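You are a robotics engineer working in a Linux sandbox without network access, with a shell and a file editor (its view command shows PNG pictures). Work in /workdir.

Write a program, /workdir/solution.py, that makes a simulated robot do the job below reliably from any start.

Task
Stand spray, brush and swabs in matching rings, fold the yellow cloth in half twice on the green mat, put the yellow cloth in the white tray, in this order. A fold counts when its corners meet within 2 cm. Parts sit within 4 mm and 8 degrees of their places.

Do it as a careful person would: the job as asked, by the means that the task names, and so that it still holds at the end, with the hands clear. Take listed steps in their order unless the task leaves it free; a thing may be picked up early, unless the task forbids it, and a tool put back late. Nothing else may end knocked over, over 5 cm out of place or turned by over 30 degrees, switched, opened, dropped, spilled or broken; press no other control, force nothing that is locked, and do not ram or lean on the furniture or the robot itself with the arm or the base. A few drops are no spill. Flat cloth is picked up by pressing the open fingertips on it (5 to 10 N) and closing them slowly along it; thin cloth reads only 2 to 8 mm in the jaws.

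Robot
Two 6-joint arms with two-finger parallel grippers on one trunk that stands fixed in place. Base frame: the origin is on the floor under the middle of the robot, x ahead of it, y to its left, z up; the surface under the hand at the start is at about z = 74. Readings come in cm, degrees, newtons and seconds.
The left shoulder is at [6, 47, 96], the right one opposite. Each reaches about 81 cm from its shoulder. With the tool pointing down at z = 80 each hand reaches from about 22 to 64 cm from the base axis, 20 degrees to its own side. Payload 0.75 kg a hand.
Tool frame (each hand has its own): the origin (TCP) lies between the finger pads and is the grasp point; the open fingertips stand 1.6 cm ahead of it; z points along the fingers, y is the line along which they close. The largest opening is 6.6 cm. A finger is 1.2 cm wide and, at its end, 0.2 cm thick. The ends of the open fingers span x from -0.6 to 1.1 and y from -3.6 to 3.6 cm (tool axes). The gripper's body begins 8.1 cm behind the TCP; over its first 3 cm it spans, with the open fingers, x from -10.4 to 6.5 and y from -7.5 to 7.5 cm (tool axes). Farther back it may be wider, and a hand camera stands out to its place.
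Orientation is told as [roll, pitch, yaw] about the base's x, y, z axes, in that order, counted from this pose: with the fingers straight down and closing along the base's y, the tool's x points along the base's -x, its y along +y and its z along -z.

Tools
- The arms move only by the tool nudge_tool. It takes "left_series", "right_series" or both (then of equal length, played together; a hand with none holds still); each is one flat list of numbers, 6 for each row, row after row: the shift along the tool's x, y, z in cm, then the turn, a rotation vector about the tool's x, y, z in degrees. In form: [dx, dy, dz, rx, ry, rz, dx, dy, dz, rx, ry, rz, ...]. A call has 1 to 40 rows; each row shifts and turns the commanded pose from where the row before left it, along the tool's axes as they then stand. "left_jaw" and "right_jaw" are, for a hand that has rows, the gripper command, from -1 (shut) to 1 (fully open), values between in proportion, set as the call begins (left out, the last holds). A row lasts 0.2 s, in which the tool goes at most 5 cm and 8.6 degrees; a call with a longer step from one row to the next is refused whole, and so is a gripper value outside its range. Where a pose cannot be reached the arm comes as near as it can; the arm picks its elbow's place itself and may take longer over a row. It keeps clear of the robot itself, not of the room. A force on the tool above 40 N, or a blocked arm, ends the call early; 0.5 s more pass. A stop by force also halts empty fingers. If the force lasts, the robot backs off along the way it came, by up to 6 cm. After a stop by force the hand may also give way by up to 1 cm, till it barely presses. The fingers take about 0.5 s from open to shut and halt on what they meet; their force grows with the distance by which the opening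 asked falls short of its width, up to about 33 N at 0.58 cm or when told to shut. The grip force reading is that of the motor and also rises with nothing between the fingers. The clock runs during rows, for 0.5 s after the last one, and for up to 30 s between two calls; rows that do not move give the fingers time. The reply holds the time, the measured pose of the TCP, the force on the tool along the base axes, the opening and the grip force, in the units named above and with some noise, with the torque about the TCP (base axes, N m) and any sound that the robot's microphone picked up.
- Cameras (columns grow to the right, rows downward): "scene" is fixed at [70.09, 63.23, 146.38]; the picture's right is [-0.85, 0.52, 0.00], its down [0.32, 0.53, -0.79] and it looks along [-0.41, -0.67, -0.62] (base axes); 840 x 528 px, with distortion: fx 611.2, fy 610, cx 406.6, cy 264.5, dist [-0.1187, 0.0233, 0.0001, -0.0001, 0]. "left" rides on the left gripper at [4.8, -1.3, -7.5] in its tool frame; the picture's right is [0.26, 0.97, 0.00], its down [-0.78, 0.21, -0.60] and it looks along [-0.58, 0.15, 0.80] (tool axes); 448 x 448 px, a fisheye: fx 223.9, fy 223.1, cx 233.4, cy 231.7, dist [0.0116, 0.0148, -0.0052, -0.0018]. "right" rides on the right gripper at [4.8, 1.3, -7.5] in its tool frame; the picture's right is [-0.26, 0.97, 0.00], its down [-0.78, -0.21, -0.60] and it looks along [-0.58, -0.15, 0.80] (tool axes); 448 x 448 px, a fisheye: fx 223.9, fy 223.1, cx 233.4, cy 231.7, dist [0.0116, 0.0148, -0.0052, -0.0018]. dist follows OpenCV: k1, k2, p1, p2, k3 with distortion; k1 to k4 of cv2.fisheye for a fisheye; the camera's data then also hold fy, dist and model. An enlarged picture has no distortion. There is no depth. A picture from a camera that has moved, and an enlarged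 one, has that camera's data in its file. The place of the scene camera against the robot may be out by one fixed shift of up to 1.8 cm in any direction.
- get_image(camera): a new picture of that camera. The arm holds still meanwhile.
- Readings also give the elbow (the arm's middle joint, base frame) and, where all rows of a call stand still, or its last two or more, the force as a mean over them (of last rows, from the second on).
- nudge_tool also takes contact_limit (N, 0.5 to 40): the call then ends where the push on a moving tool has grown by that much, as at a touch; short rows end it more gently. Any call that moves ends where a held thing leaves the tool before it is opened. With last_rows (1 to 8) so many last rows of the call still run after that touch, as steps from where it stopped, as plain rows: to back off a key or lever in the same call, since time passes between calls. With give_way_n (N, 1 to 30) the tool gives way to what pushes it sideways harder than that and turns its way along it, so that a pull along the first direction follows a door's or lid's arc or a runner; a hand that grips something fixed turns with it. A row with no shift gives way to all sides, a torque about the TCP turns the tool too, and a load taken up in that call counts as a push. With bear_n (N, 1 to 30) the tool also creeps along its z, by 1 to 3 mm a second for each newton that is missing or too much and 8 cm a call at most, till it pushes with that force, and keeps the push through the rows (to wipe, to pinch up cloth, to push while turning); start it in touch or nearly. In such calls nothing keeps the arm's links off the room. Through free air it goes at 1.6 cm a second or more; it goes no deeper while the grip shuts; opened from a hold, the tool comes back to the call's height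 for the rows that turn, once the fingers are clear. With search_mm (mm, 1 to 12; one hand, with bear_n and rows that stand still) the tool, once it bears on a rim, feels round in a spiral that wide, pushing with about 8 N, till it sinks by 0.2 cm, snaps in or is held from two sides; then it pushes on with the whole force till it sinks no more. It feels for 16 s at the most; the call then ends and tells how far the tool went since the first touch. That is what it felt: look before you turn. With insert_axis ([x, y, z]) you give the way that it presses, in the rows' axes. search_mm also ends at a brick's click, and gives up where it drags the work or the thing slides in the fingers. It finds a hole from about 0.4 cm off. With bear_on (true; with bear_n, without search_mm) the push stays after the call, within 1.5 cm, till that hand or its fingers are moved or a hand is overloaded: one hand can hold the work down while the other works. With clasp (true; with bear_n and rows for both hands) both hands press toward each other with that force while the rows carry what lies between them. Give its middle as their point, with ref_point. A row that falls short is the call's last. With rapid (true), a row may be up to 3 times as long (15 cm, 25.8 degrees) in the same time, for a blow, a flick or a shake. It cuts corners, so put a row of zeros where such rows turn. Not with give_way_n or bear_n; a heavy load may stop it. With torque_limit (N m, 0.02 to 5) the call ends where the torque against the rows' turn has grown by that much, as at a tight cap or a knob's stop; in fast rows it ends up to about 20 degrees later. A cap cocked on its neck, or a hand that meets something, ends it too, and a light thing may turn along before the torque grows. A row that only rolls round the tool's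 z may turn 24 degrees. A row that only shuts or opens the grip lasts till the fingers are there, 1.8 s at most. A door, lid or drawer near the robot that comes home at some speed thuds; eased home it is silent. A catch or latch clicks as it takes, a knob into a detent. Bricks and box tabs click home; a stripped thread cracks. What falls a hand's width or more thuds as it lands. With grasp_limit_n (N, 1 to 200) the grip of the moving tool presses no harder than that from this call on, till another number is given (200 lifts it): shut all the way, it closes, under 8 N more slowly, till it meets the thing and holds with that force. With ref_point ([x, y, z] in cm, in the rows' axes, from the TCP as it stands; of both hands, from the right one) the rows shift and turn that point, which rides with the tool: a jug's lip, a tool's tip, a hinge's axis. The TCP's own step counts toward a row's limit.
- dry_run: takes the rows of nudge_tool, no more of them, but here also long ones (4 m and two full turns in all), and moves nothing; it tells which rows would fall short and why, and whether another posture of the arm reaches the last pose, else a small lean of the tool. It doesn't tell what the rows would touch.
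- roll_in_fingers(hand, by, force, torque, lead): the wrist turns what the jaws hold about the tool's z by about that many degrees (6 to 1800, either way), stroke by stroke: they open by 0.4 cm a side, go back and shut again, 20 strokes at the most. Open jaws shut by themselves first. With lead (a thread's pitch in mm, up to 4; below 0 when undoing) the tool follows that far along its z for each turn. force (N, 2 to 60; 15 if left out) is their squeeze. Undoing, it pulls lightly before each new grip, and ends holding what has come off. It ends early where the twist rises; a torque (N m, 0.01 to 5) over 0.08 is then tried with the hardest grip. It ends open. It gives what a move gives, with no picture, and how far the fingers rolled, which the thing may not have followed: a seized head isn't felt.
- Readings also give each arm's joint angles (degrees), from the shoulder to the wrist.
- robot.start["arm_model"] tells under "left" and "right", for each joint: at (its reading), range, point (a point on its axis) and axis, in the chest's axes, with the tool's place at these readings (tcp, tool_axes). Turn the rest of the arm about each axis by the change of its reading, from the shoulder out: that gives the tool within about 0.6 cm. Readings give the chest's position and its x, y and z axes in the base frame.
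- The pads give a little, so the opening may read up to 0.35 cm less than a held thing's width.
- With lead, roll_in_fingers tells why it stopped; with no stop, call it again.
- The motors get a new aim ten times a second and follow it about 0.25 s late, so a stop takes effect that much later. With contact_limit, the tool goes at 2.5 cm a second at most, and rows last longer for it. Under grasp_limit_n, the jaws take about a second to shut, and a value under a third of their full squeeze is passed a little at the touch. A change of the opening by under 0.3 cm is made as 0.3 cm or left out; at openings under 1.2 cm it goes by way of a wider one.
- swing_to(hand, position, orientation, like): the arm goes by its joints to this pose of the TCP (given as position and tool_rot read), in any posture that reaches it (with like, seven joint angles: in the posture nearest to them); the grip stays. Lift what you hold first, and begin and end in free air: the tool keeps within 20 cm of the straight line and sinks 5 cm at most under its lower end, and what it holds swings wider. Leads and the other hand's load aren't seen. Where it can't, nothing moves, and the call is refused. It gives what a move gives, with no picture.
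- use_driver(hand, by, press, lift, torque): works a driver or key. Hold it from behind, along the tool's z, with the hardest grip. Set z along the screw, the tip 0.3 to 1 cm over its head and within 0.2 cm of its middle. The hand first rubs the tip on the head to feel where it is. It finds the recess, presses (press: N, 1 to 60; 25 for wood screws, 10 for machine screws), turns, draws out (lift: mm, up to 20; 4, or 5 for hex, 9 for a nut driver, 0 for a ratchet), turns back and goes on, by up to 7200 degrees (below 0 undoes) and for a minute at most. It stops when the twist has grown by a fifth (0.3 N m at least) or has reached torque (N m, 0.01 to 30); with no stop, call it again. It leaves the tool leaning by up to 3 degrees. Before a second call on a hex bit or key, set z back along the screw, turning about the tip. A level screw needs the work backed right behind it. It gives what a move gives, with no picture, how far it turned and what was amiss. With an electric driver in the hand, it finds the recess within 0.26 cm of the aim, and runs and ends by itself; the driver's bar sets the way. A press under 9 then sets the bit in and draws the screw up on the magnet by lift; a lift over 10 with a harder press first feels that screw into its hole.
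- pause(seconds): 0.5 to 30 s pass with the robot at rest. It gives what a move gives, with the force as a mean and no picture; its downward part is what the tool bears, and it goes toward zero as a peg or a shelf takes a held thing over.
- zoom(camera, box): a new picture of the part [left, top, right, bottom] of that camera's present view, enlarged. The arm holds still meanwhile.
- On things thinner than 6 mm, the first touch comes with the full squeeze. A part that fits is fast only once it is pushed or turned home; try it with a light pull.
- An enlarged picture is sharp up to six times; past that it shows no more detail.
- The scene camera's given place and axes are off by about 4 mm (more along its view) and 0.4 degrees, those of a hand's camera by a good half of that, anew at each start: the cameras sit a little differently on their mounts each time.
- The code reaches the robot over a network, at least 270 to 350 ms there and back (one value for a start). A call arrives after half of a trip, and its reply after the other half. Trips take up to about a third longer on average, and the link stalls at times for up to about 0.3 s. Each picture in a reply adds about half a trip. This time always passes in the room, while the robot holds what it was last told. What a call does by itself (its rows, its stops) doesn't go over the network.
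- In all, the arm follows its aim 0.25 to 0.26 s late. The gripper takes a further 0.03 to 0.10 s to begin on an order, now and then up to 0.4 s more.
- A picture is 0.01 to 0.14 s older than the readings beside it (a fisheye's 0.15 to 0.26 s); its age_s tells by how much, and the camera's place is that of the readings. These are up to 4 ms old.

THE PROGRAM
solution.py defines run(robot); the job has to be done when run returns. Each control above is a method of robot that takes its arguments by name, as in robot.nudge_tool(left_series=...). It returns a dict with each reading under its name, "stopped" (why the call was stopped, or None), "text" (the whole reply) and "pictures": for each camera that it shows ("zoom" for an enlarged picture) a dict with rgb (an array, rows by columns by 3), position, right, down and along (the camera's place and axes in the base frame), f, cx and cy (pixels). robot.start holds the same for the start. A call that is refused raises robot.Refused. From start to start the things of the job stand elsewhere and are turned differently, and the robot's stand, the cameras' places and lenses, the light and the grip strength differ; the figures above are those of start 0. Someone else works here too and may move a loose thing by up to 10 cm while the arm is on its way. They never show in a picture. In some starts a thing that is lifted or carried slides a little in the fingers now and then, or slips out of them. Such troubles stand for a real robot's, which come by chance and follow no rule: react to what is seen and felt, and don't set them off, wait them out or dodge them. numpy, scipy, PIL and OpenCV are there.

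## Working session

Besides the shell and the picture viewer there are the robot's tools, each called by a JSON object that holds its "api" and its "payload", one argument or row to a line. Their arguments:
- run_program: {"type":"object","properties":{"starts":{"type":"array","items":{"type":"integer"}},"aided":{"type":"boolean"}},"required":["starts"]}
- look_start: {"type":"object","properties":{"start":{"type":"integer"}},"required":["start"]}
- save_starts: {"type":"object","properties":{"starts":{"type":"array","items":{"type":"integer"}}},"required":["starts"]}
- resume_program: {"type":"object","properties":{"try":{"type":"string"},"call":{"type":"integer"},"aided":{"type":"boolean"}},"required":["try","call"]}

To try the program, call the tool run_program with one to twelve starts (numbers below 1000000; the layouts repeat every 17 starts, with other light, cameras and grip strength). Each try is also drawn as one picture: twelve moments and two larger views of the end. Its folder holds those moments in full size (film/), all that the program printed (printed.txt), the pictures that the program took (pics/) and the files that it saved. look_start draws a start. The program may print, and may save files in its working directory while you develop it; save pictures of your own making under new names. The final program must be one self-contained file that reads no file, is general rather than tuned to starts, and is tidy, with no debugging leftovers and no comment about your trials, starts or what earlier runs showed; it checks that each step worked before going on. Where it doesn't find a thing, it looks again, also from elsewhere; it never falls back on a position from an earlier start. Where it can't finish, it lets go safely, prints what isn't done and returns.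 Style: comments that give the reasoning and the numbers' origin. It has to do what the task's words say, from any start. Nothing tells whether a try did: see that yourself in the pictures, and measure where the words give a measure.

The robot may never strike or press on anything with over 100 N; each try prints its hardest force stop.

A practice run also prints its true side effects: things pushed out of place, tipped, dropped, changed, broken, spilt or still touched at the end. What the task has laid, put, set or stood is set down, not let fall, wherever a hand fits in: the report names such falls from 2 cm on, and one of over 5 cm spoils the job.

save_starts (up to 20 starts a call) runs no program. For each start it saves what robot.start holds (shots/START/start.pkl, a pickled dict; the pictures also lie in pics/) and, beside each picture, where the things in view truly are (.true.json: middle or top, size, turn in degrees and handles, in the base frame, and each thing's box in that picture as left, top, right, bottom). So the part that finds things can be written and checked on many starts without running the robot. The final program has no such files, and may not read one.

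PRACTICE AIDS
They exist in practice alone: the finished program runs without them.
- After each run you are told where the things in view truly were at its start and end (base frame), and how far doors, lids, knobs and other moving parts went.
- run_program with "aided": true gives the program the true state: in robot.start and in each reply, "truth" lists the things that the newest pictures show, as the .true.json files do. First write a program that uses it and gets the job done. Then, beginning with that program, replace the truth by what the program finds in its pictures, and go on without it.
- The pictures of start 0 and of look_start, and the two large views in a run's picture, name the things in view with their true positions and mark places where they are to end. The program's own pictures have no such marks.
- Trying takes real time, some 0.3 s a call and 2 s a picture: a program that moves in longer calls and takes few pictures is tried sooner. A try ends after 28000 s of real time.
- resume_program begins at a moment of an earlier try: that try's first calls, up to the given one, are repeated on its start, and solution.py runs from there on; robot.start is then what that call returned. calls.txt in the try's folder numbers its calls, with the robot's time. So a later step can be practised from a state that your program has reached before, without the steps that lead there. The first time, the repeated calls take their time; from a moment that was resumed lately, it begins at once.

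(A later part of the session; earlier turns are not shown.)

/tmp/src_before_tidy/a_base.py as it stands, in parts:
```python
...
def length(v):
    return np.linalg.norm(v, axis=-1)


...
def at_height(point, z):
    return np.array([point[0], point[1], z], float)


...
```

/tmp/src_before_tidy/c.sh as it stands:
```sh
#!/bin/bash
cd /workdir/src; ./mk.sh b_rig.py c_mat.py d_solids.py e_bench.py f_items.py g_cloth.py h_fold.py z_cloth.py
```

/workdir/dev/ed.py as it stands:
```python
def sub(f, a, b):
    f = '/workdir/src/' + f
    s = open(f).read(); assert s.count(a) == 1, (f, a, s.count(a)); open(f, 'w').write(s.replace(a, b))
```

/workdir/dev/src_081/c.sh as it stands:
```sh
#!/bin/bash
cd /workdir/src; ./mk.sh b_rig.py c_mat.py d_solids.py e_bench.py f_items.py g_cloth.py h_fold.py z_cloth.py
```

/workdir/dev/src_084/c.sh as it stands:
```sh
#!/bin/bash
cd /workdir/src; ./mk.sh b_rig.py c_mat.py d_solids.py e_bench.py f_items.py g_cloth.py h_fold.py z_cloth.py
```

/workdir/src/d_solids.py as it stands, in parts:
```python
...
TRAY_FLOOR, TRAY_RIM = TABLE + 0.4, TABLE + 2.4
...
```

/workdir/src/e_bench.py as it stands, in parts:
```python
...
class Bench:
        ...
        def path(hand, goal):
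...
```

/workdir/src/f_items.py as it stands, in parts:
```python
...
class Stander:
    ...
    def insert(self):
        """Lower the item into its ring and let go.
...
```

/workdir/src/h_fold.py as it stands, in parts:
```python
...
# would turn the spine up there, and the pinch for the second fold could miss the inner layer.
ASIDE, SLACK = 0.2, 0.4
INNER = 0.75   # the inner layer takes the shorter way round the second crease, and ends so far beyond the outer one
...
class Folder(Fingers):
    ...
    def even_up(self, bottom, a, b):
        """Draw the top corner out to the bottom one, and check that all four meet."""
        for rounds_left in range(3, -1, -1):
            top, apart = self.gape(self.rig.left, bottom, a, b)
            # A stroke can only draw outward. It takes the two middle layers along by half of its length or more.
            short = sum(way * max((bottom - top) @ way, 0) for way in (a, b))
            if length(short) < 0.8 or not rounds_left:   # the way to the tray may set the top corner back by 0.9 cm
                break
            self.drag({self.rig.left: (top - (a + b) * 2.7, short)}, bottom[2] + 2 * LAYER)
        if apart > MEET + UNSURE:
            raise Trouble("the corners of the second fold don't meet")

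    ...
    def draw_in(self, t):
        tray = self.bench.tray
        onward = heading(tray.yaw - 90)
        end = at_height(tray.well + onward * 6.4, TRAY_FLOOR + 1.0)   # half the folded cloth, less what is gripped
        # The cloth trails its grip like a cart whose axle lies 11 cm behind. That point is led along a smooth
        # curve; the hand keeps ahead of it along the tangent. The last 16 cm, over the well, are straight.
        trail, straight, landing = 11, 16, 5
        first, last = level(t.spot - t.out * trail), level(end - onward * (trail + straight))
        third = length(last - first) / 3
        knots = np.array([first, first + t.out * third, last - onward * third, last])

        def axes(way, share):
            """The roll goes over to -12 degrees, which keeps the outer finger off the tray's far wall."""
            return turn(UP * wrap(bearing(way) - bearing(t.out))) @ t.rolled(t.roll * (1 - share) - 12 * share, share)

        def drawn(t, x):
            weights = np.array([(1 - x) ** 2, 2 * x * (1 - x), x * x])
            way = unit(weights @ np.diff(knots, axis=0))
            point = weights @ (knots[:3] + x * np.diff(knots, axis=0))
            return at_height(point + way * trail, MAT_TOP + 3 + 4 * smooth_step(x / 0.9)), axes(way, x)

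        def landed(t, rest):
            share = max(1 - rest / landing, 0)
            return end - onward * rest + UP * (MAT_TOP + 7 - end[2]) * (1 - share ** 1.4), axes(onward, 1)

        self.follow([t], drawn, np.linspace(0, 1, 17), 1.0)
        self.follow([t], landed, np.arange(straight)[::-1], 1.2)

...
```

```bash
cd /workdir; grep -n "# dbg$" src/a_base.py src/b_rig.py src/c_mat.py src/g_cloth.py src/h_fold.py src/z_main.py | cut -c1-190; diff <(grep -v '# dbg$' runs/093_start100208/solution.py) solution.py | grep -v "^---" | head -150 | cut -c1-170 | tail -110
```

```text
src/b_rig.py:178:            LOG.call(self, hands, reply, options)  # dbg
src/b_rig.py:234:        LOG.picture(self, hand, view)  # dbg
src/g_cloth.py:32:    LOG.image(np.dstack([area * 255, yellow.reshape(side, side) * np.uint8(255), green.reshape(side, side) * np.uint8(100)]).transpose(1, 0, 2)[::-1, ::-1].copy(), 'map')  
src/g_cloth.py:226:            P('  touch', t.hand.name, t.lean, miss, LOG.calls[-1][t.hand.name]['F'])  # dbg
src/g_cloth.py:230:            t.miss = miss @ t.out  # dbg
src/g_cloth.py:256:                P('  stroke', hand.name, round(yaw - radial), t.lean, round(room, 1))  # dbg
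src/g_cloth.py:275:            P('  dragged', *[(t.point - goals[t])[:2].round(1) for t in touches])  # dbg
src/g_cloth.py:309:            P('CLINGS')  # dbg
src/h_fold.py:1:def CORNERS(rig, look=True):  # dbg
src/h_fold.py:2:    if look and LOG.truth: rig.look()  # dbg
src/h_fold.py:3:    return np.array(TRUE('yellow cloth')) if LOG.truth else np.zeros((4, 3))  # dbg
src/h_fold.py:4:def STACK(rig, tag, a, look=True):  # dbg
src/h_fold.py:5:    k = CORNERS(rig, look)[[0, 3, 2, 1]]; d = (k - k[0]) @ np.array([a, np.cross(a, UP), UP]).T  # dbg
src/h_fold.py:6:    P(tag, 'a', d[1:, 0].round(1), 'b', d[1:, 1].round(1), 'z', d[2:, 2].round(1), 'max %.1f' % max(length(p - q) for p in k for q in k), 'c0', k[0]); return d  # dbg
src/h_fold.py:36:                LOG.keep('see', *views); P('SEE', layers, Sheet(outline).size, Sheet(outline).middle[:2], round(bearing(Sheet(outline).away), 1))  # dbg
src/h_fold.py:53:        middle = middle + along * V['bias'][int(hand.side < 0)]  # dbg
src/h_fold.py:60:        P('  stance', hand.name, round(inset, 1), round(room, 1), t.lean)  # dbg
src/h_fold.py:73:            LOG.keep('hover1_' + hand.name, view)  # dbg
src/h_fold.py:76:                P('UNSEEN', hand.name, rim, corners)  # dbg
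src/h_fold.py:82:        for t in touches: P('NIP', t.hand.name, NIP, round(V['bias'][int(t.hand.side < 0)] + t.miss, 2), t.hand.opening)  # dbg
src/h_fold.py:92:            V['bias'] = V['bias'] * 0  # dbg
src/h_fold.py:125:        P('LAID', [t.hand.opening for t in touches])  # dbg
src/h_fold.py:136:        LOG.image(close.rgb, 'lip'); LOG.keep('lip_' + hand.name, close, corner=corner, out=out, away=away)  # dbg
src/h_fold.py:138:            P('  lips', hand.name, None)  # dbg
src/h_fold.py:151:        c = CORNERS(self.rig); k = 3 if hand.side > 0 else 2; P('  lips', hand.name, (np.array([sheet.left, sheet.away]) @ (c[k] - c[3 - k])).round(1), np.round([within, sh
src/h_fold.py:153:            P('STANDS')  # dbg
src/h_fold.py:183:            P('DRAG1', *[h.name[0] + str((np.array([sheet.left, sheet.away]) @ s[1]).round(1)) for h, s in strokes.items()])  # dbg
src/h_fold.py:201:        LOG.keep('hover_' + hand.name, view); P('  rim', None if seen is None else (seen - rim)[:2])  # dbg
src/h_fold.py:208:        P('PINCHED', t.lean, hand.opening, 'd %.1f' % ((seen - t.spot) @ out))  # dbg
src/h_fold.py:227:            c0 = CORNERS(rig)  # dbg
src/h_fold.py:230:            c = CORNERS(rig) - c0; P('SHEAR', (1.8, 2, 30, 4), (np.array([a, b]) @ c[1]).round(1), (np.array([a, b]) @ c[2]).round(1), (np.array([a, b]) @ (c0[2] - c0[1])).
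src/h_fold.py:285:            P('  top', np.round([top @ a, top @ b, leftmost @ a, skew], 1))  # dbg
src/h_fold.py:300:            LOG.keep('top', close, bottom=guess + a); LOG.image(close.rgb, 'top'); STACK(self.rig, 'TOP', a)  # dbg
src/h_fold.py:313:                way = max((other - top for other in outer), key=length); P('EVEN', np.round([way @ a, way @ b, max(length(way) - 0.15, length(outer[0] - outer[1]))], 1))  #
src/h_fold.py:348:            STACK(rig, 'GRIPPED', -out)  # dbg
src/h_fold.py:352:            STACK(rig, 'TRAY', a)  # dbg
src/h_fold.py:353:            if LOG.truth: P('well', (np.array(LOG.truth['yellow cloth']['centre']) - bench.tray.well)[:2], 'top', LOG.truth['yellow cloth']['top_z'], 'tray moved', (np.arra
src/h_fold.py:401:        P('IN WELL', np.round(shares, 2)); LOG.keep('well', *views, well=tray.well, yaw=tray.yaw)  # dbg
src/z_main.py:1:V = dict(bias=np.zeros(2))  # dbg
src/z_main.py:5:    robot = LOG.wrap(robot)  # dbg
src/z_main.py:22:        P('Trouble', trouble)  # dbg
src/z_main.py:23:        if not isinstance(trouble, Trouble): import traceback; P('Error', traceback.format_exc()[-900:].replace('\n', ' '))  # dbg
src/z_main.py:30:    LOG.save()  # dbg
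<     def call(s, rig, aims, reply, options):
<         s.calls.append(dict(n=s.n, opt=dict(options), stopped=reply['stopped'], clock=reply['clock'], **{h.name: dict(aim=h.aim, read=h.read, joints=reply[h.name + '_jo
<         extra = [l for l in reply['text'].split('\n') if l and not _re.match('(clock|left_|right_|chest|left joints|right joints|truth)', l)]
<         extra = [l for l in extra if "stops so far" not in l]
<         if extra or reply["stopped"]: P('   text:', reply['stopped'], extra)
<     def picture(s, rig, hand, view):
<         s.pics.append(dict(n=s.n, cam=hand.name if hand else 'scene', off=(hand.shift, hand.rotation, hand.read[0]) if hand else rig.scene_error, pose=hand.pose if hand
<     drawing = False
<     def edges(s, view, points, seen, good, first):
<         if first: s.e = []
<         s.e.append((view, points, seen, good))
<     def draw(s, H):
<         s.cov = np.linalg.inv(H)
<         if not s.drawing: return
<         last = s.e[-len(s.e) // 7:]
<         for view in {id(e[0]): e[0] for e in last}.values():
<             U = np.concatenate([view.project(e[1]) for e in last if e[0] is view]); S = np.concatenate([e[2] for e in last if e[0] is view]); G = np.concatenate([e[3] f
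<             if not S.any(): continue
<             a = np.maximum(U[S].min(0) - 15, 0).astype(int); b = np.minimum(U[S].max(0) + 15, view.size).astype(int); z = 300 / max(b - a)
<             m = cv2.resize(view.rgb[a[1]:b[1], a[0]:b[0]], None, fx=z, fy=z, interpolation=cv2.INTER_CUBIC)
<             for u, sn, g in zip(U, S, G): cv2.circle(m, tuple(((u - a + .5) * z).astype(int).tolist()), 1, (0, 255, 0) if g else (255, 0, 255) if sn else (255, 255, 0),
<             s.k = getattr(s, 'k', 0) + 1; cv2.putText(m, str(s.n), (2, 12), 0, .45, (255, 255, 0)); s.image(m, '%03d' % s.k)
<     def keep(s, tag, *views, **extra):
<         if _m: _pickle.dump(dict(views=[{k: v for k, v in w.__dict__.items() if k != 'smooth'} for w in views], truth=s.truth.get('yellow cloth'), **extra), open(f'keep
<     def save(s):
<         _pickle.dump(dict(calls=s.calls, pics=s.pics), open('log.pkl', 'wb'))
<     def image(s, m, tag=''):
<         if _m: _Image.fromarray(m).save(f'dbg_{s.n:03d}_{tag}.png')
<         else: s.ims.append(m)
< LOG = _Log()
< def P(*a): print(f'#{LOG.n} t={LOG.clock:.0f}', *a, file=LOG.f, flush=True)
< def SHOW(tag, *hands):
<     for h in hands:
<         p, R = h.pose; P(tag, h.name[0], p, Rotation.from_matrix(R @ FINGERS_DOWN).as_euler('xyz', degrees=True).round(1), 'gap', h.opening, 'lag', h.aim[0] - h.read[0]
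< def TRUE(name):
<     t = LOG.truth.get(name); return None if t is None else (t.get('own_corners') or (t.get('centre'), t.get('tilt')))
< 
< def SHOWMISS(poses):
<     P('  miss', *[x for h, p in poses.items() for x in (h.name[0], p[0] - h.pose[0], turn_vector(p[1] @ h.pose[1].T).round(1))])
< NAMES = dict(spray='screen spray', brush='dust brush', swabs='swab tube')
< 
911,912c856,857
<     steps = [view.colours(line + aside * side * 0.4 * item.crown) - view.colours(line + aside * side * (item.radius + 0.4))
<              for side in (1, -1)]
>     inner, outer = aside * 0.4 * item.crown, aside * (item.radius + 0.4)
>     steps = [view.colours(line + inner * side) - view.colours(line + outer * side) for side in (1, -1)]
989c934,935
<             self.rig.move({hand: [(np.array([32, 22 * hand.side, TABLE + 30]), tool_axes(0))] for hand in self.rig.hands})
>             self.rig.move({hand: [(np.array([32, 22 * hand.side, TABLE + 30]), tool_axes(0))]
>                            for hand in self.rig.hands})
1044c990
<         """One overview after another: beyond the tray, from aside (one item may hide another), of the well, all round."""
>         """Overviews in turn: beyond the tray, from aside (one item may hide another), of the well, all round."""
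1370c1316,1317
<                            and clearance(pose, hand.opening, others) > 1.2 and hand.reaches(pose) for pose in poses[1:]):
>                            and clearance(pose, hand.opening, others) > 1.2 and hand.reaches(pose)
>                            for pose in poses[1:]):
1408c1355
<         self.move([raised(hand.pose, 3), hand.within_reach(raised(hand.pose, 8)), hand.within_reach(raised(hand.pose, 16))], 1.5)
>         self.move([raised(hand.pose, 3)] + [hand.within_reach(raised(hand.pose, by)) for by in (8, 16)], 1.5)
1470c1417
<         """How well the item shows over its ring from one side, 0 to 1. From 30 degrees above, the ring can't pass for it."""
>         """How well the item shows over its ring, 0 to 1, seen from 30 degrees above: there no ring can pass for it."""
1489a1437,1438
> 
> 
1566c1515,1516
<     cloth = cv2.morphologyEx(is_cloth(view, points).reshape(side, side).astype(np.uint8), cv2.MORPH_OPEN, np.ones((4, 4)))
>     cloth = is_cloth(view, points).reshape(side, side).astype(np.uint8)
>     cloth = cv2.morphologyEx(cloth, cv2.MORPH_OPEN, np.ones((4, 4)))
1591c1541
<     light = np.log(view.colours(grid)[..., :2].sum(-1) + 20)
>     colours = view.colours(grid)
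1593,1594c1543,1548
<     before, earlier = np.roll(light, 4, 0), np.roll(light, 8, 0)
<     fall = np.clip(before - light - np.maximum(earlier - before, 0), -0.03, 0.05) * np.roll(cloth, 4, 0)
>     light = np.log(np.array([colours[..., :2].sum(-1), colours[..., 2]]) + 20)
>     before, earlier = np.roll(light, 4, 1), np.roll(light, 8, 1)
>     fall, in_blue = before - light - np.maximum(earlier - before, 0)
>     # Where a bright camera clips red and green, the shadow shows in blue, in which the nap varies twice as much.
>     clipped = (np.roll(colours[..., :2], 4, 0) > 240).mean(-1) * cloth
>     fall = np.clip(fall + clipped * in_blue / 2, -0.03, 0.05) * np.roll(cloth, 4, 0)
1686c1640,1641
<     return {"bear_n": touches[0].force, "insert_axis": unit(sum(-UP @ t.hand.pose[1] for t in touches)).round(3).tolist()}
>     down = unit(sum(-UP @ t.hand.pose[1] for t in touches))
>     return {"bear_n": touches[0].force, "insert_axis": down.round(3).tolist()}
1774c1729,1730
<         self.rig.move({t.hand: [t.within_reach(t.point + offset, t.hand.pose[1])] for t in touches}, step=step, **options)
>         goals = {t.hand: [t.within_reach(t.point + offset, t.hand.pose[1])] for t in touches}
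>         self.rig.move(goals, step=step, **options)
1851c1807
<         """Nip the cloth at the side edges of some hands, after a look from a height. Returns the touches that hold it."""
>         """Nip the cloth at some hands' side edges, after a look from a height. Returns the touches that hold it."""
1870c1826
<         """The touches of the left and the right hand. One that has caught the cloth waits while the other tries again."""
>         """The touches of the left and right hand. One that has caught the cloth waits while the other tries again."""
2009c1965
<         self.steer(t, self.swing(t, level(left_end + right_end) / 2, a, b), whole, bottom, a, b)
>         self.steer(t, self.swing(t, level(left_end + right_end) / 2, a), whole, bottom, a, b)
2017c1973
<     def swing(self, t, hinge, a, b):
>     def swing(self, t, hinge, a):
2188,2189c2144,2145
<     except (Trouble, robot.Refused) as trouble:
<         print(f"Stopped: {trouble}. Not done: {'; '.join(name for name, _ in steps)}.")
>     except Exception as trouble:   # also a refused call, or sums that fail on a bad picture: the hands must let go
>         print(f"Stopped: {trouble}. Not done: {'; '.join(name for name, _ in steps) or 'the last check'}.")
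2194c2150
<         except (Trouble, robot.Refused) as trouble:
>         except Exception as trouble:
```

```bash
cd /workdir/src; cat > /tmp/t2.py <<'EOF'
import sys
sys.path.insert(0,'../dev')
from ed import sub
sub('h_fold.py',"""        end = at_height(tray.well + onward * 6.4, TRAY_FLOOR + 1.0)   # half the folded cloth, less what is gripped
""","""        # Half the folded cloth less what is gripped, and 0.4 cm more: a loose corner would ride up the near wall.
        end = at_height(tray.well + onward * 6.8, TRAY_FLOOR + 1.0)
""")
sub('h_fold.py',"ASIDE, SLACK = 0.2, 0.4","ASIDE, SLACK = 0.05, 0.4")
sub('h_fold.py',"if length(short) < 0.8 or not rounds_left:","if length(short) < 0.6 or not rounds_left:")
EOF
python3 /tmp/t2.py; ./c.sh
```

```text
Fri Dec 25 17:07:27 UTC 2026
```

{"api": "run_program", "payload": {
  "starts": [100211,100212,100213,100214,100215,100216,100217,100218,100219,100220,100221,100222],
  "aided": true
}}

```text
start 100211: the program ran to its end; ended at 251 s after 143 calls; force stops 0; side effects: none; picture: runs/095_start100211/film.png
truly, at the start (base frame, cm): screen spray middle [66.5, -18.6, 79.6], turned 165.0 degrees; dust brush middle [65.7, -30.4, 78.2], turned -76.0 degrees; swab tube middle [60.9, -41.2, 78.0], turned 7.0 degrees; yellow cloth middle [45.7, 5.7, 74.3], its own corners [[27.6, 21.0, 74.3], [30.5, -11.2, 74.3], [62.7, -9.0, 74.3], [59.8, 23.2, 74.3]], 100% lying open; green mat top [47.3, 8.0, 74.2], turned 90.0 degrees; white tray top [39.1, -25.0, 74.4], turned 90.0 degrees; minus contact middle [35.6, -83.1, 75.5], turned -90.0 degrees; bridge contact middle [42.2, -83.1, 75.5], turned -90.0 degrees; contact rest middle [44.8, -85.5, 74.5], turned -90.0 degrees; lower battery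 shell middle [44.8, -64.0, 74.6], turned -90.0 degrees; upper battery shell middle [56.3, -64.0, 74.7], turned -90.0 degrees; battery cell middle [34.8, -43.0, 75.5], turned -90.0 degrees; battery cell middle [38.8, -43.0, 75.5], turned 90.0 degrees; battery cell middle [42.8, -43.0, 75.5], turned 90.0 degrees; white tray middle [41.8, -25.0, 75.7], turned -90.0 degrees
truly, at the end (base frame, cm): screen spray middle [66.5, -18.6, 79.6], turned 165.0 degrees; dust brush middle [65.7, -30.4, 78.2], turned -76.0 degrees; swab tube middle [60.9, -41.2, 78.0], turned 7.0 degrees; yellow cloth middle [38.8, -25.4, 74.9], its own corners [[46.6, -18.2, 74.5], [47.1, -18.4, 75.0], [46.7, -17.0, 74.8], [46.4, -18.4, 74.6]], 27% lying open; green mat top [47.3, 8.0, 74.2], turned 90.0 degrees; white tray top [39.1, -25.0, 74.4], turned 90.0 degrees; white tray middle [41.8, -25.0, 75.7], turned -90.0 degrees; port board middle [48.8, 58.8, 75.6], turned -90.0 degrees; battery cell middle [50.8, -43.0, 75.5], turned -90.0 degrees; battery cell middle [54.8, -43.0, 75.5], turned 90.0 degrees; battery cell middle [46.8, -43.0, 75.5], turned -90.0 degrees; battery cell middle [42.8, -43.0, 75.5], turned 90.0 degrees; cell rest middle [44.8, -43.0, 74.5], turned -90.0 degrees; battery cell middle [38.8, -43.0, 75.5], turned 90.0 degrees; loudspeaker middle [54.7, 58.8, 75.7], turned -90.0 degrees; battery cell middle [34.8, -43.0, 75.5], turned -90.0 degrees

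start 100212: the program ran to its end; ended at 263 s after 152 calls; force stops 0; side effects: none; picture: runs/095_start100212/film.png
truly, at the start (base frame, cm): screen spray middle [63.2, -22.2, 79.6], turned 116.0 degrees; dust brush middle [67.5, -30.3, 78.2], turned -115.0 degrees; swab tube middle [58.8, -28.6, 78.0], turned 77.0 degrees; yellow cloth middle [46.5, 6.3, 74.3], its own corners [[28.2, 21.4, 74.3], [31.5, -10.8, 74.3], [63.7, -8.2, 74.3], [60.4, 24.0, 74.3]], 100% lying open; green mat top [47.3, 8.0, 74.2], turned 90.0 degrees; white tray top [39.1, -25.0, 74.4], turned 90.0 degrees; battery cell middle [42.8, -43.0, 75.5], turned 90.0 degrees; battery cell middle [46.8, -43.0, 75.5], turned -90.0 degrees; battery cell middle [38.8, -43.0, 75.5], turned 90.0 degrees; battery cell middle [50.8, -43.0, 75.5], turned -90.0 degrees; cell rest middle [44.8, -43.0, 74.5], turned -90.0 degrees; battery cell middle [34.8, -43.0, 75.5], turned -90.0 degrees; battery cell middle [54.8, -43.0, 75.5], turned 90.0 degrees; white tray middle [41.8, -25.0, 75.7], turned -90.0 degrees; lower battery shell middle [44.8, -64.0, 74.6], turned -90.0 degrees; upper battery shell middle [56.3, -64.0, 74.7], turned -90.0 degrees
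truly, at the end (base frame, cm): screen spray middle [63.2, -22.2, 79.6], turned 116.0 degrees; dust brush middle [67.5, -30.3, 78.2], turned -115.0 degrees; swab tube middle [58.8, -28.6, 78.0], turned 77.0 degrees; yellow cloth middle [38.9, -25.1, 74.8], its own corners [[46.7, -17.6, 74.5], [47.0, -17.9, 75.4], [47.3, -17.9, 74.9], [46.1, -17.2, 74.6]], 27% lying open; green mat top [47.3, 8.0, 74.2], turned 90.0 degrees; white tray top [39.1, -25.0, 74.4], turned 90.0 degrees; white tray middle [41.8, -25.0, 75.7], turned -90.0 degrees; port board middle [48.8, 58.8, 75.6], turned -90.0 degrees; battery cell middle [50.8, -43.0, 75.5], turned -90.0 degrees; battery cell middle [54.8, -43.0, 75.5], turned 90.0 degrees; battery cell middle [46.8, -43.0, 75.5], turned -90.0 degrees; battery cell middle [42.8, -43.0, 75.5], turned 90.0 degrees; cell rest middle [44.8, -43.0, 74.5], turned -90.0 degrees; loudspeaker middle [54.7, 58.8, 75.7], turned -90.0 degrees; phone battery middle [48.7, 65.4, 75.7], turned -90.0 degrees; module rest middle [53.3, 63.0, 74.7], turned -90.0 degrees

start 100213: the program ran to its end; ended at 255 s after 152 calls; force stops 0; side effects: none; picture: runs/095_start100213/film.png
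truly, at the start (base frame, cm): screen spray middle [65.6, -42.1, 79.6], turned 99.0 degrees; dust brush middle [62.4, -29.7, 78.2], turned -149.0 degrees; swab tube middle [59.4, -42.3, 78.0], turned 51.0 degrees; yellow cloth middle [46.4, 0.3, 74.3], its own corners [[29.2, 16.6, 74.3], [30.3, -15.7, 74.3], [62.6, -15.3, 74.3], [61.5, 17.0, 74.3]], 100% lying open; green mat top [47.3, -2.0, 74.2], turned 90.0 degrees; white tray top [39.1, -35.0, 74.4], turned 90.0 degrees; battery cell middle [38.8, -53.0, 75.5], turned 90.0 degrees; battery cell middle [34.8, -53.0, 75.5], turned -90.0 degrees; battery cell middle [42.8, -53.0, 75.5], turned 90.0 degrees; battery cell middle [46.8, -53.0, 75.5], turned -90.0 degrees; white tray middle [41.8, -35.0, 75.7], turned -90.0 degrees; cell rest middle [44.8, -53.0, 74.5], turned -90.0 degrees; battery cell middle [50.8, -53.0, 75.5], turned -90.0 degrees; battery cell middle [54.8, -53.0, 75.5], turned 90.0 degrees; lower battery shell middle [44.8, -74.0, 74.6], turned -90.0 degrees; upper battery shell middle [56.3, -74.0, 74.7], turned -90.0 degrees
truly, at the end (base frame, cm): screen spray middle [65.6, -42.1, 79.6], turned 99.0 degrees; dust brush middle [62.4, -29.7, 78.2], turned -149.0 degrees; swab tube middle [59.4, -42.3, 78.0], turned 51.0 degrees; yellow cloth middle [38.5, -35.9, 74.9], its own corners [[46.4, -27.8, 74.5], [46.2, -28.6, 74.9], [45.6, -27.9, 74.9], [45.7, -27.5, 74.6]], 26% lying open; green mat top [47.3, -2.0, 74.2], turned 90.0 degrees; white tray top [39.1, -35.0, 74.4], turned 90.0 degrees; white tray middle [41.8, -35.0, 75.7], turned -90.0 degrees; port board middle [48.8, 48.8, 75.6], turned -90.0 degrees; battery cell middle [50.8, -53.0, 75.5], turned -90.0 degrees; battery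 cell middle [54.8, -53.0, 75.5], turned 90.0 degrees; battery cell middle [46.8, -53.0, 75.5], turned -90.0 degrees; battery cell middle [42.8, -53.0, 75.5], turned 90.0 degrees; cell rest middle [44.8, -53.0, 74.5], turned -90.0 degrees; battery cell middle [38.8, -53.0, 75.5], turned 90.0 degrees; phone battery middle [48.7, 55.4, 75.7], turned -90.0 degrees; battery cell middle [34.8, -53.0, 75.5], turned -90.0 degrees

start 100214: the program ran to its end; ended at 260 s after 158 calls; force stops 0; side effects: none; picture: runs/095_start100214/film.png
truly, at the start (base frame, cm): screen spray middle [60.2, -24.7, 79.6], turned 162.0 degrees; dust brush middle [66.1, -20.2, 78.2], turned 82.0 degrees; swab tube middle [71.7, -24.4, 78.0], turned -24.0 degrees; yellow cloth middle [45.5, 6.0, 74.3], its own corners [[27.3, 21.2, 74.3], [30.4, -11.0, 74.3], [62.6, -8.6, 74.3], [59.5, 23.6, 74.3]], 100% lying open; green mat top [47.3, 8.0, 74.2], turned 90.0 degrees; white tray top [39.1, -25.0, 74.4], turned 90.0 degrees; white tray middle [41.8, -25.0, 75.7], turned -90.0 degrees; battery cell middle [34.8, -43.0, 75.5], turned -90.0 degrees; battery cell middle [38.8, -43.0, 75.5], turned 90.0 degrees; battery cell middle [42.8, -43.0, 75.5], turned 90.0 degrees; battery cell middle [46.8, -43.0, 75.5], turned -90.0 degrees; cell rest middle [44.8, -43.0, 74.5], turned -90.0 degrees; battery cell middle [50.8, -43.0, 75.5], turned -90.0 degrees; battery cell middle [54.8, -43.0, 75.5], turned 90.0 degrees
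truly, at the end (base frame, cm): screen spray middle [60.2, -24.7, 79.6], turned 162.0 degrees; dust brush middle [66.1, -20.2, 78.2], turned 82.0 degrees; swab tube middle [71.7, -24.4, 78.0], turned -24.0 degrees; yellow cloth middle [39.0, -24.9, 74.9], its own corners [[46.1, -16.9, 74.5], [46.0, -17.2, 75.0], [46.3, -17.1, 74.8], [45.6, -16.8, 74.6]], 25% lying open; green mat top [47.3, 8.0, 74.2], turned 90.0 degrees; white tray top [39.1, -25.0, 74.4], turned 90.0 degrees; white tray middle [41.8, -25.0, 75.7], turned -90.0 degrees; port board middle [48.8, 58.8, 75.6], turned -90.0 degrees; battery cell middle [50.8, -43.0, 75.5], turned -90.0 degrees; battery cell middle [54.8, -43.0, 75.5], turned 90.0 degrees; battery cell middle [46.8, -43.0, 75.5], turned -90.0 degrees; battery cell middle [42.8, -43.0, 75.5], turned 90.0 degrees; cell rest middle [44.8, -43.0, 74.5], turned -90.0 degrees; battery cell middle [38.8, -43.0, 75.5], turned 90.0 degrees; loudspeaker middle [54.7, 58.8, 75.7], turned -90.0 degrees; battery cell middle [34.8, -43.0, 75.5], turned -90.0 degrees

start 100215: the program ran to its end; ended at 288 s after 182 calls; force stops 0; side effects: none; picture: runs/095_start100215/film.png
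truly, at the start (base frame, cm): screen spray middle [61.4, -45.0, 79.6], turned 40.0 degrees; dust brush middle [69.0, -16.5, 78.2], turned 88.0 degrees; swab tube middle [67.9, -31.0, 78.0], turned -88.0 degrees; yellow cloth middle [46.0, 7.0, 74.3], its own corners [[27.6, 22.0, 74.3], [31.1, -10.2, 74.3], [63.3, -7.4, 74.3], [59.8, 24.8, 74.3]], 100% lying open; green mat top [47.3, 8.0, 74.2], turned 90.0 degrees; white tray top [39.1, -25.0, 74.4], turned 90.0 degrees; minus contact middle [35.6, -83.1, 75.5], turned -90.0 degrees; bridge contact middle [42.2, -83.1, 75.5], turned -90.0 degrees; contact rest middle [44.8, -85.5, 74.5], turned -90.0 degrees; lower battery shell middle [44.8, -64.0, 74.6], turned -90.0 degrees; upper battery shell middle [56.3, -64.0, 74.7], turned -90.0 degrees; battery cell middle [34.8, -43.0, 75.5], turned -90.0 degrees
truly, at the end (base frame, cm): screen spray middle [61.4, -45.0, 79.6], turned 40.0 degrees; dust brush middle [69.0, -16.5, 78.2], turned 88.0 degrees; swab tube middle [67.9, -31.0, 78.0], turned -88.0 degrees; yellow cloth middle [39.2, -25.4, 75.0], its own corners [[46.9, -18.0, 74.5], [46.5, -17.6, 74.8], [47.3, -18.1, 74.7], [46.1, -16.9, 74.7]], 26% lying open; green mat top [47.3, 8.0, 74.2], turned 90.0 degrees; white tray top [39.1, -25.0, 74.4], turned 90.0 degrees; white tray middle [41.8, -25.0, 75.7], turned -90.0 degrees; port board middle [48.8, 58.8, 75.6], turned -90.0 degrees; battery cell middle [50.8, -43.0, 75.5], turned -90.0 degrees; battery cell middle [54.8, -43.0, 75.5], turned 90.0 degrees; battery cell middle [46.8, -43.0, 75.5], turned -90.0 degrees; battery cell middle [42.8, -43.0, 75.5], turned 90.0 degrees; cell rest middle [44.8, -43.0, 74.5], turned -90.0 degrees; loudspeaker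 middle [54.7, 58.8, 75.7], turned -90.0 degrees; battery cell middle [38.8, -43.0, 75.5], turned 90.0 degrees; phone battery middle [48.7, 65.4, 75.7], turned -90.0 degrees

start 100216: the program ran to its end; ended at 330 s after 197 calls; force stops 0; side effects: none; picture: runs/095_start100216/film.png
truly, at the start (base frame, cm): screen spray middle [67.2, -24.4, 79.6], turned -13.0 degrees; dust brush middle [61.3, -25.4, 78.2], turned -84.0 degrees; swab tube middle [62.6, -31.8, 78.0], turned 173.0 degrees; yellow cloth middle [46.0, 10.0, 74.3], its own corners [[29.6, 26.9, 74.3], [29.3, -5.4, 74.3], [61.6, -6.2, 74.3], [61.8, 26.1, 74.3]], 100% lying open; green mat top [47.3, 8.0, 74.2], turned 90.0 degrees; white tray top [39.1, -25.0, 74.4], turned 90.0 degrees; white tray middle [41.8, -25.0, 75.7], turned -90.0 degrees; battery cell middle [42.8, -43.0, 75.5], turned 90.0 degrees; battery cell middle [38.8, -43.0, 75.5], turned 90.0 degrees; battery cell middle [46.8, -43.0, 75.5], turned -90.0 degrees; battery cell middle [34.8, -43.0, 75.5], turned -90.0 degrees; cell rest middle [44.8, -43.0, 74.5], turned -90.0 degrees; battery cell middle [50.8, -43.0, 75.5], turned -90.0 degrees; battery cell middle [54.8, -43.0, 75.5], turned 90.0 degrees
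truly, at the end (base frame, cm): screen spray middle [67.2, -24.4, 79.6], turned -13.0 degrees; dust brush middle [61.3, -25.4, 78.2], turned -84.0 degrees; swab tube middle [62.6, -31.8, 78.0], turned 173.0 degrees; yellow cloth middle [39.5, -25.4, 75.1], its own corners [[46.5, -17.5, 74.5], [47.0, -17.7, 75.0], [48.4, -21.4, 74.5], [45.9, -17.1, 74.6]], 26% lying open; green mat top [47.3, 8.0, 74.2], turned 90.0 degrees; white tray top [39.1, -25.0, 74.4], turned 90.0 degrees; white tray middle [41.8, -25.0, 75.7], turned -90.0 degrees; port board middle [48.8, 58.8, 75.6], turned -90.0 degrees; battery cell middle [50.8, -43.0, 75.5], turned -90.0 degrees; battery cell middle [54.8, -43.0, 75.5], turned 90.0 degrees; battery cell middle [46.8, -43.0, 75.5], turned -90.0 degrees; battery cell middle [42.8, -43.0, 75.5], turned 90.0 degrees; cell rest middle [44.8, -43.0, 74.5], turned -90.0 degrees; battery cell middle [38.8, -43.0, 75.5], turned 90.0 degrees; loudspeaker middle [54.7, 58.8, 75.7], turned -90.0 degrees; phone battery middle [48.7, 65.4, 75.7], turned -90.0 degrees

start 100217: the program ran to its end; ended at 234 s after 141 calls; force stops 0; side effects: none; picture: runs/095_start100217/film.png
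truly, at the start (base frame, cm): screen spray middle [71.4, -23.9, 79.6], turned 0.0 degrees; dust brush middle [58.7, -35.9, 78.2], turned -178.0 degrees; swab tube middle [58.8, -26.3, 78.0], turned -145.0 degrees; yellow cloth middle [50.5, -1.5, 74.3], its own corners [[31.9, 13.1, 74.3], [35.9, -18.9, 74.3], [68.0, -15.5, 74.3], [64.0, 16.5, 74.3]], 100% lying open; green mat top [47.3, -2.0, 74.2], turned 90.0 degrees; white tray top [39.1, -35.0, 74.4], turned 90.0 degrees; battery cell middle [34.8, -53.0, 75.5], turned -90.0 degrees; battery cell middle [38.8, -53.0, 75.5], turned 90.0 degrees; battery cell middle [42.8, -53.0, 75.5], turned 90.0 degrees; white tray middle [41.8, -35.0, 75.7], turned -90.0 degrees; battery cell middle [46.8, -53.0, 75.5], turned -90.0 degrees; cell rest middle [44.8, -53.0, 74.5], turned -90.0 degrees; battery cell middle [50.8, -53.0, 75.5], turned -90.0 degrees; battery cell middle [54.8, -53.0, 75.5], turned 90.0 degrees
truly, at the end (base frame, cm): screen spray middle [71.4, -23.9, 79.6], turned 0.0 degrees; dust brush middle [58.7, -35.9, 78.2], turned -178.0 degrees; swab tube middle [58.8, -26.3, 78.0], turned -145.0 degrees; yellow cloth middle [38.9, -35.2, 74.9], its own corners [[47.3, -28.2, 74.5], [46.9, -28.0, 75.0], [47.0, -28.0, 74.9], [46.8, -27.8, 74.6]], 26% lying open; green mat top [47.3, -2.0, 74.2], turned 90.0 degrees; white tray top [39.1, -35.0, 74.4], turned 90.0 degrees; white tray middle [41.8, -35.0, 75.7], turned -90.0 degrees; port board middle [48.8, 48.8, 75.6], turned -90.0 degrees; battery cell middle [50.8, -53.0, 75.5], turned -90.0 degrees; battery cell middle [54.8, -53.0, 75.5], turned 90.0 degrees; battery cell middle [46.8, -53.0, 75.5], turned -90.0 degrees; battery cell middle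 [42.8, -53.0, 75.5], turned 90.0 degrees; cell rest middle [44.8, -53.0, 74.5], turned -90.0 degrees; battery cell middle [38.8, -53.0, 75.5], turned 90.0 degrees; battery cell middle [34.8, -53.0, 75.5], turned -90.0 degrees; phone battery middle [48.7, 55.4, 75.7], turned -90.0 degrees

start 100218: the program ran to its end; ended at 231 s after 132 calls; force stops 0; side effects: none; picture: runs/095_start100218/film.png
truly, at the start (base frame, cm): screen spray middle [63.0, -22.0, 79.6], turned 85.0 degrees; dust brush middle [58.3, -20.8, 78.2], turned 3.0 degrees; swab tube middle [67.3, -28.1, 78.0], turned 127.0 degrees; yellow cloth middle [45.0, 7.6, 74.3], its own corners [[26.8, 22.7, 74.3], [30.0, -9.4, 74.3], [62.2, -6.9, 74.3], [58.9, 25.3, 74.3]], 100% lying open; green mat top [47.3, 8.0, 74.2], turned 90.0 degrees; white tray top [39.1, -25.0, 74.4], turned 90.0 degrees; white tray middle [41.8, -25.0, 75.7], turned -90.0 degrees; battery cell middle [42.8, -43.0, 75.5], turned 90.0 degrees; battery cell middle [46.8, -43.0, 75.5], turned -90.0 degrees; battery cell middle [38.8, -43.0, 75.5], turned 90.0 degrees; battery cell middle [50.8, -43.0, 75.5], turned -90.0 degrees; cell rest middle [44.8, -43.0, 74.5], turned -90.0 degrees; battery cell middle [34.8, -43.0, 75.5], turned -90.0 degrees; battery cell middle [54.8, -43.0, 75.5], turned 90.0 degrees; lower battery shell middle [44.8, -64.0, 74.6], turned -90.0 degrees
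truly, at the end (base frame, cm): screen spray middle [63.0, -22.0, 79.6], turned 85.0 degrees; dust brush middle [58.3, -20.8, 78.2], turned 3.0 degrees; swab tube middle [67.3, -28.1, 78.0], turned 127.0 degrees; yellow cloth middle [38.9, -26.1, 74.8], its own corners [[47.2, -18.6, 74.5], [47.1, -19.4, 74.9], [46.9, -18.8, 74.8], [46.7, -18.6, 74.7]], 26% lying open; green mat top [47.3, 8.0, 74.2], turned 90.0 degrees; white tray top [39.1, -25.0, 74.4], turned 90.0 degrees; white tray middle [41.8, -25.0, 75.7], turned -90.0 degrees; port board middle [48.8, 58.8, 75.6], turned -90.0 degrees; battery cell middle [50.8, -43.0, 75.5], turned -90.0 degrees; battery cell middle [54.8, -43.0, 75.5], turned 90.0 degrees; battery cell middle [46.8, -43.0, 75.5], turned -90.0 degrees; battery cell middle [42.8, -43.0, 75.5], turned 90.0 degrees; cell rest middle [44.8, -43.0, 74.5], turned -90.0 degrees; battery cell middle [38.8, -43.0, 75.5], turned 90.0 degrees; loudspeaker middle [54.7, 58.8, 75.7], turned -90.0 degrees; phone battery middle [48.7, 65.4, 75.7], turned -90.0 degrees

start 100219: the program ran to its end; ended at 247 s after 144 calls; force stops 0; side effects: none; picture: runs/095_start100219/film.png
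truly, at the start (base frame, cm): screen spray middle [63.7, -40.5, 79.6], turned -136.0 degrees; dust brush middle [59.7, -25.6, 78.2], turned -145.0 degrees; swab tube middle [68.8, -22.5, 78.0], turned -136.0 degrees; yellow cloth middle [47.5, 6.2, 74.3], its own corners [[29.7, 21.9, 74.3], [32.0, -10.4, 74.3], [64.2, -8.8, 74.3], [62.0, 23.4, 74.3]], 100% lying open; green mat top [47.3, 3.0, 74.2], turned 90.0 degrees; white tray top [39.1, -30.0, 74.4], turned 90.0 degrees; white tray middle [41.8, -30.0, 75.7], turned -90.0 degrees; battery cell middle [34.8, -48.0, 75.5], turned -90.0 degrees; battery cell middle [38.8, -48.0, 75.5], turned 90.0 degrees; battery cell middle [42.8, -48.0, 75.5], turned 90.0 degrees; battery cell middle [46.8, -48.0, 75.5], turned -90.0 degrees; cell rest middle [44.8, -48.0, 74.5], turned -90.0 degrees; battery cell middle [50.8, -48.0, 75.5], turned -90.0 degrees; battery cell middle [54.8, -48.0, 75.5], turned 90.0 degrees
truly, at the end (base frame, cm): screen spray middle [63.7, -40.5, 79.6], turned -136.0 degrees; dust brush middle [59.7, -25.6, 78.2], turned -145.0 degrees; swab tube middle [68.8, -22.5, 78.0], turned -136.0 degrees; yellow cloth middle [39.0, -30.3, 74.9], its own corners [[46.9, -23.0, 74.5], [46.8, -23.1, 75.0], [46.9, -22.8, 74.8], [46.9, -22.6, 74.7]], 27% lying open; green mat top [47.3, 3.0, 74.2], turned 90.0 degrees; white tray top [39.1, -30.0, 74.4], turned 90.0 degrees; white tray middle [41.8, -30.0, 75.7], turned -90.0 degrees; port board middle [48.8, 53.8, 75.6], turned -90.0 degrees; battery cell middle [50.8, -48.0, 75.5], turned -90.0 degrees; battery cell middle [54.8, -48.0, 75.5], turned 90.0 degrees; battery cell middle [46.8, -48.0, 75.5], turned -90.0 degrees; battery cell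 middle [42.8, -48.0, 75.5], turned 90.0 degrees; cell rest middle [44.8, -48.0, 74.5], turned -90.0 degrees; battery cell middle [38.8, -48.0, 75.5], turned 90.0 degrees; loudspeaker middle [54.7, 53.8, 75.7], turned -90.0 degrees; phone battery middle [48.7, 60.4, 75.7], turned -90.0 degrees

start 100220: the program ran to its end; ended at 239 s after 143 calls; force stops 0; side effects: none; picture: runs/095_start100220/film.png
truly, at the start (base frame, cm): screen spray middle [72.9, -24.1, 79.6], turned 88.0 degrees; dust brush middle [60.4, -28.3, 78.2], turned -36.0 degrees; swab tube middle [61.7, -41.7, 78.0], turned 133.0 degrees; yellow cloth middle [48.7, -3.0, 74.3], its own corners [[29.2, 10.5, 74.3], [35.2, -21.3, 74.3], [67.0, -16.0, 74.3], [61.1, 15.8, 74.3]], 100% lying open; green mat top [47.3, -2.0, 74.2], turned 90.0 degrees; white tray top [39.1, -35.0, 74.4], turned 90.0 degrees; white tray middle [41.8, -35.0, 75.7], turned -90.0 degrees; battery cell middle [42.8, -53.0, 75.5], turned 90.0 degrees; battery cell middle [46.8, -53.0, 75.5], turned -90.0 degrees; battery cell middle [38.8, -53.0, 75.5], turned 90.0 degrees; battery cell middle [50.8, -53.0, 75.5], turned -90.0 degrees; cell rest middle [44.8, -53.0, 74.5], turned -90.0 degrees; battery cell middle [34.8, -53.0, 75.5], turned -90.0 degrees; battery cell middle [54.8, -53.0, 75.5], turned 90.0 degrees
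truly, at the end (base frame, cm): screen spray middle [72.9, -24.1, 79.6], turned 88.0 degrees; dust brush middle [60.4, -28.3, 78.2], turned -36.0 degrees; swab tube middle [61.7, -41.7, 78.0], turned 133.0 degrees; yellow cloth middle [39.2, -35.1, 74.9], its own corners [[47.5, -27.9, 74.5], [47.4, -28.0, 75.0], [47.4, -27.9, 74.8], [47.0, -27.9, 74.7]], 26% lying open; green mat top [47.3, -2.0, 74.2], turned 90.0 degrees; white tray top [39.1, -35.0, 74.4], turned 90.0 degrees; white tray middle [41.8, -35.0, 75.7], turned -90.0 degrees; port board middle [48.8, 48.8, 75.6], turned -90.0 degrees; battery cell middle [50.8, -53.0, 75.5], turned -90.0 degrees; battery cell middle [54.8, -53.0, 75.5], turned 90.0 degrees; battery cell middle [46.8, -53.0, 75.5], turned -90.0 degrees; battery cell middle [42.8, -53.0, 75.5], turned 90.0 degrees; cell rest middle [44.8, -53.0, 74.5], turned -90.0 degrees; battery cell middle [38.8, -53.0, 75.5], turned 90.0 degrees; loudspeaker middle [54.7, 48.8, 75.7], turned -90.0 degrees; phone battery middle [48.7, 55.4, 75.7], turned -90.0 degrees

start 100221: the program ran to its end; ended at 243 s after 142 calls; force stops 0; side effects: none; picture: runs/095_start100221/film.png
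truly, at the start (base frame, cm): screen spray middle [61.7, -24.2, 79.6], turned 8.0 degrees; dust brush middle [62.6, -29.8, 78.2], turned 40.0 degrees; swab tube middle [70.8, -25.1, 78.0], turned -26.0 degrees; yellow cloth middle [49.1, 4.6, 74.3], its own corners [[30.7, 19.5, 74.3], [34.2, -12.6, 74.3], [66.4, -9.7, 74.3], [62.9, 22.4, 74.3]], 100% lying open; green mat top [47.3, 8.0, 74.2], turned 90.0 degrees; white tray top [39.1, -25.0, 74.4], turned 90.0 degrees; battery cell middle [46.8, -43.0, 75.5], turned -90.0 degrees; battery cell middle [42.8, -43.0, 75.5], turned 90.0 degrees; battery cell middle [50.8, -43.0, 75.5], turned -90.0 degrees; battery cell middle [38.8, -43.0, 75.5], turned 90.0 degrees; cell rest middle [44.8, -43.0, 74.5], turned -90.0 degrees; battery cell middle [54.8, -43.0, 75.5], turned 90.0 degrees; battery cell middle [34.8, -43.0, 75.5], turned -90.0 degrees; white tray middle [41.8, -25.0, 75.7], turned -90.0 degrees; lower battery shell middle [44.8, -64.0, 74.6], turned -90.0 degrees; upper battery shell middle [56.3, -64.0, 74.7], turned -90.0 degrees
truly, at the end (base frame, cm): screen spray middle [61.7, -24.2, 79.6], turned 8.0 degrees; dust brush middle [62.6, -29.8, 78.2], turned 40.0 degrees; swab tube middle [70.8, -25.1, 78.0], turned -26.0 degrees; yellow cloth middle [38.5, -25.4, 74.9], its own corners [[46.4, -18.0, 74.5], [46.4, -17.7, 74.9], [46.0, -17.2, 74.9], [45.5, -17.5, 74.7]], 26% lying open; green mat top [47.3, 8.0, 74.2], turned 90.0 degrees; white tray top [39.1, -25.0, 74.4], turned 90.0 degrees; white tray middle [41.8, -25.0, 75.7], turned -90.0 degrees; port board middle [48.8, 58.8, 75.6], turned -90.0 degrees; battery cell middle [50.8, -43.0, 75.5], turned -90.0 degrees; battery cell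 middle [54.8, -43.0, 75.5], turned 90.0 degrees; battery cell middle [46.8, -43.0, 75.5], turned -90.0 degrees; battery cell middle [42.8, -43.0, 75.5], turned 90.0 degrees; cell rest middle [44.8, -43.0, 74.5], turned -90.0 degrees; battery cell middle [38.8, -43.0, 75.5], turned 90.0 degrees; battery cell middle [34.8, -43.0, 75.5], turned -90.0 degrees; phone battery middle [48.7, 65.4, 75.7], turned -90.0 degrees

start 100222: the program ran to its end; ended at 268 s after 160 calls; force stops 0; side effects: none; picture: runs/095_start100222/film.png
truly, at the start (base frame, cm): screen spray middle [67.1, -28.9, 79.6], turned -89.0 degrees; dust brush middle [61.1, -39.8, 78.2], turned 88.0 degrees; swab tube middle [60.5, -25.8, 78.0], turned -92.0 degrees; yellow cloth middle [49.2, 7.8, 74.3], its own corners [[32.6, 24.6, 74.3], [32.7, -7.7, 74.3], [65.0, -8.3, 74.3], [64.9, 24.0, 74.3]], 100% lying open; green mat top [47.3, 8.0, 74.2], turned 90.0 degrees; white tray top [39.1, -25.0, 74.4], turned 90.0 degrees; battery cell middle [46.8, -43.0, 75.5], turned -90.0 degrees; battery cell middle [42.8, -43.0, 75.5], turned 90.0 degrees; battery cell middle [50.8, -43.0, 75.5], turned -90.0 degrees; battery cell middle [38.8, -43.0, 75.5], turned 90.0 degrees; cell rest middle [44.8, -43.0, 74.5], turned -90.0 degrees; battery cell middle [54.8, -43.0, 75.5], turned 90.0 degrees; battery cell middle [34.8, -43.0, 75.5], turned -90.0 degrees; white tray middle [41.8, -25.0, 75.7], turned -90.0 degrees; lower battery shell middle [44.8, -64.0, 74.6], turned -90.0 degrees; upper battery shell middle [56.3, -64.0, 74.7], turned -90.0 degrees
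truly, at the end (base frame, cm): screen spray middle [67.1, -28.9, 79.6], turned -89.0 degrees; dust brush middle [61.1, -39.8, 78.2], turned 88.0 degrees; swab tube middle [60.5, -25.8, 78.0], turned -92.0 degrees; yellow cloth middle [38.8, -25.2, 75.0], its own corners [[46.3, -18.3, 74.5], [47.4, -18.1, 74.9], [46.7, -17.0, 74.7], [45.9, -18.4, 74.6]], 27% lying open; green mat top [47.3, 8.0, 74.2], turned 90.0 degrees; white tray top [39.1, -25.0, 74.4], turned 90.0 degrees; white tray middle [41.8, -25.0, 75.7], turned -90.0 degrees; port board middle [48.8, 58.8, 75.6], turned -90.0 degrees; battery cell middle [50.8, -43.0, 75.5], turned -90.0 degrees; battery cell middle [54.8, -43.0, 75.5], turned 90.0 degrees; battery cell middle [46.8, -43.0, 75.5], turned -90.0 degrees; battery cell middle [42.8, -43.0, 75.5], turned 90.0 degrees; cell rest middle [44.8, -43.0, 74.5], turned -90.0 degrees; battery cell middle [38.8, -43.0, 75.5], turned 90.0 degrees; loudspeaker middle [54.7, 58.8, 75.7], turned -90.0 degrees; battery cell middle [34.8, -43.0, 75.5], turned -90.0 degrees
```

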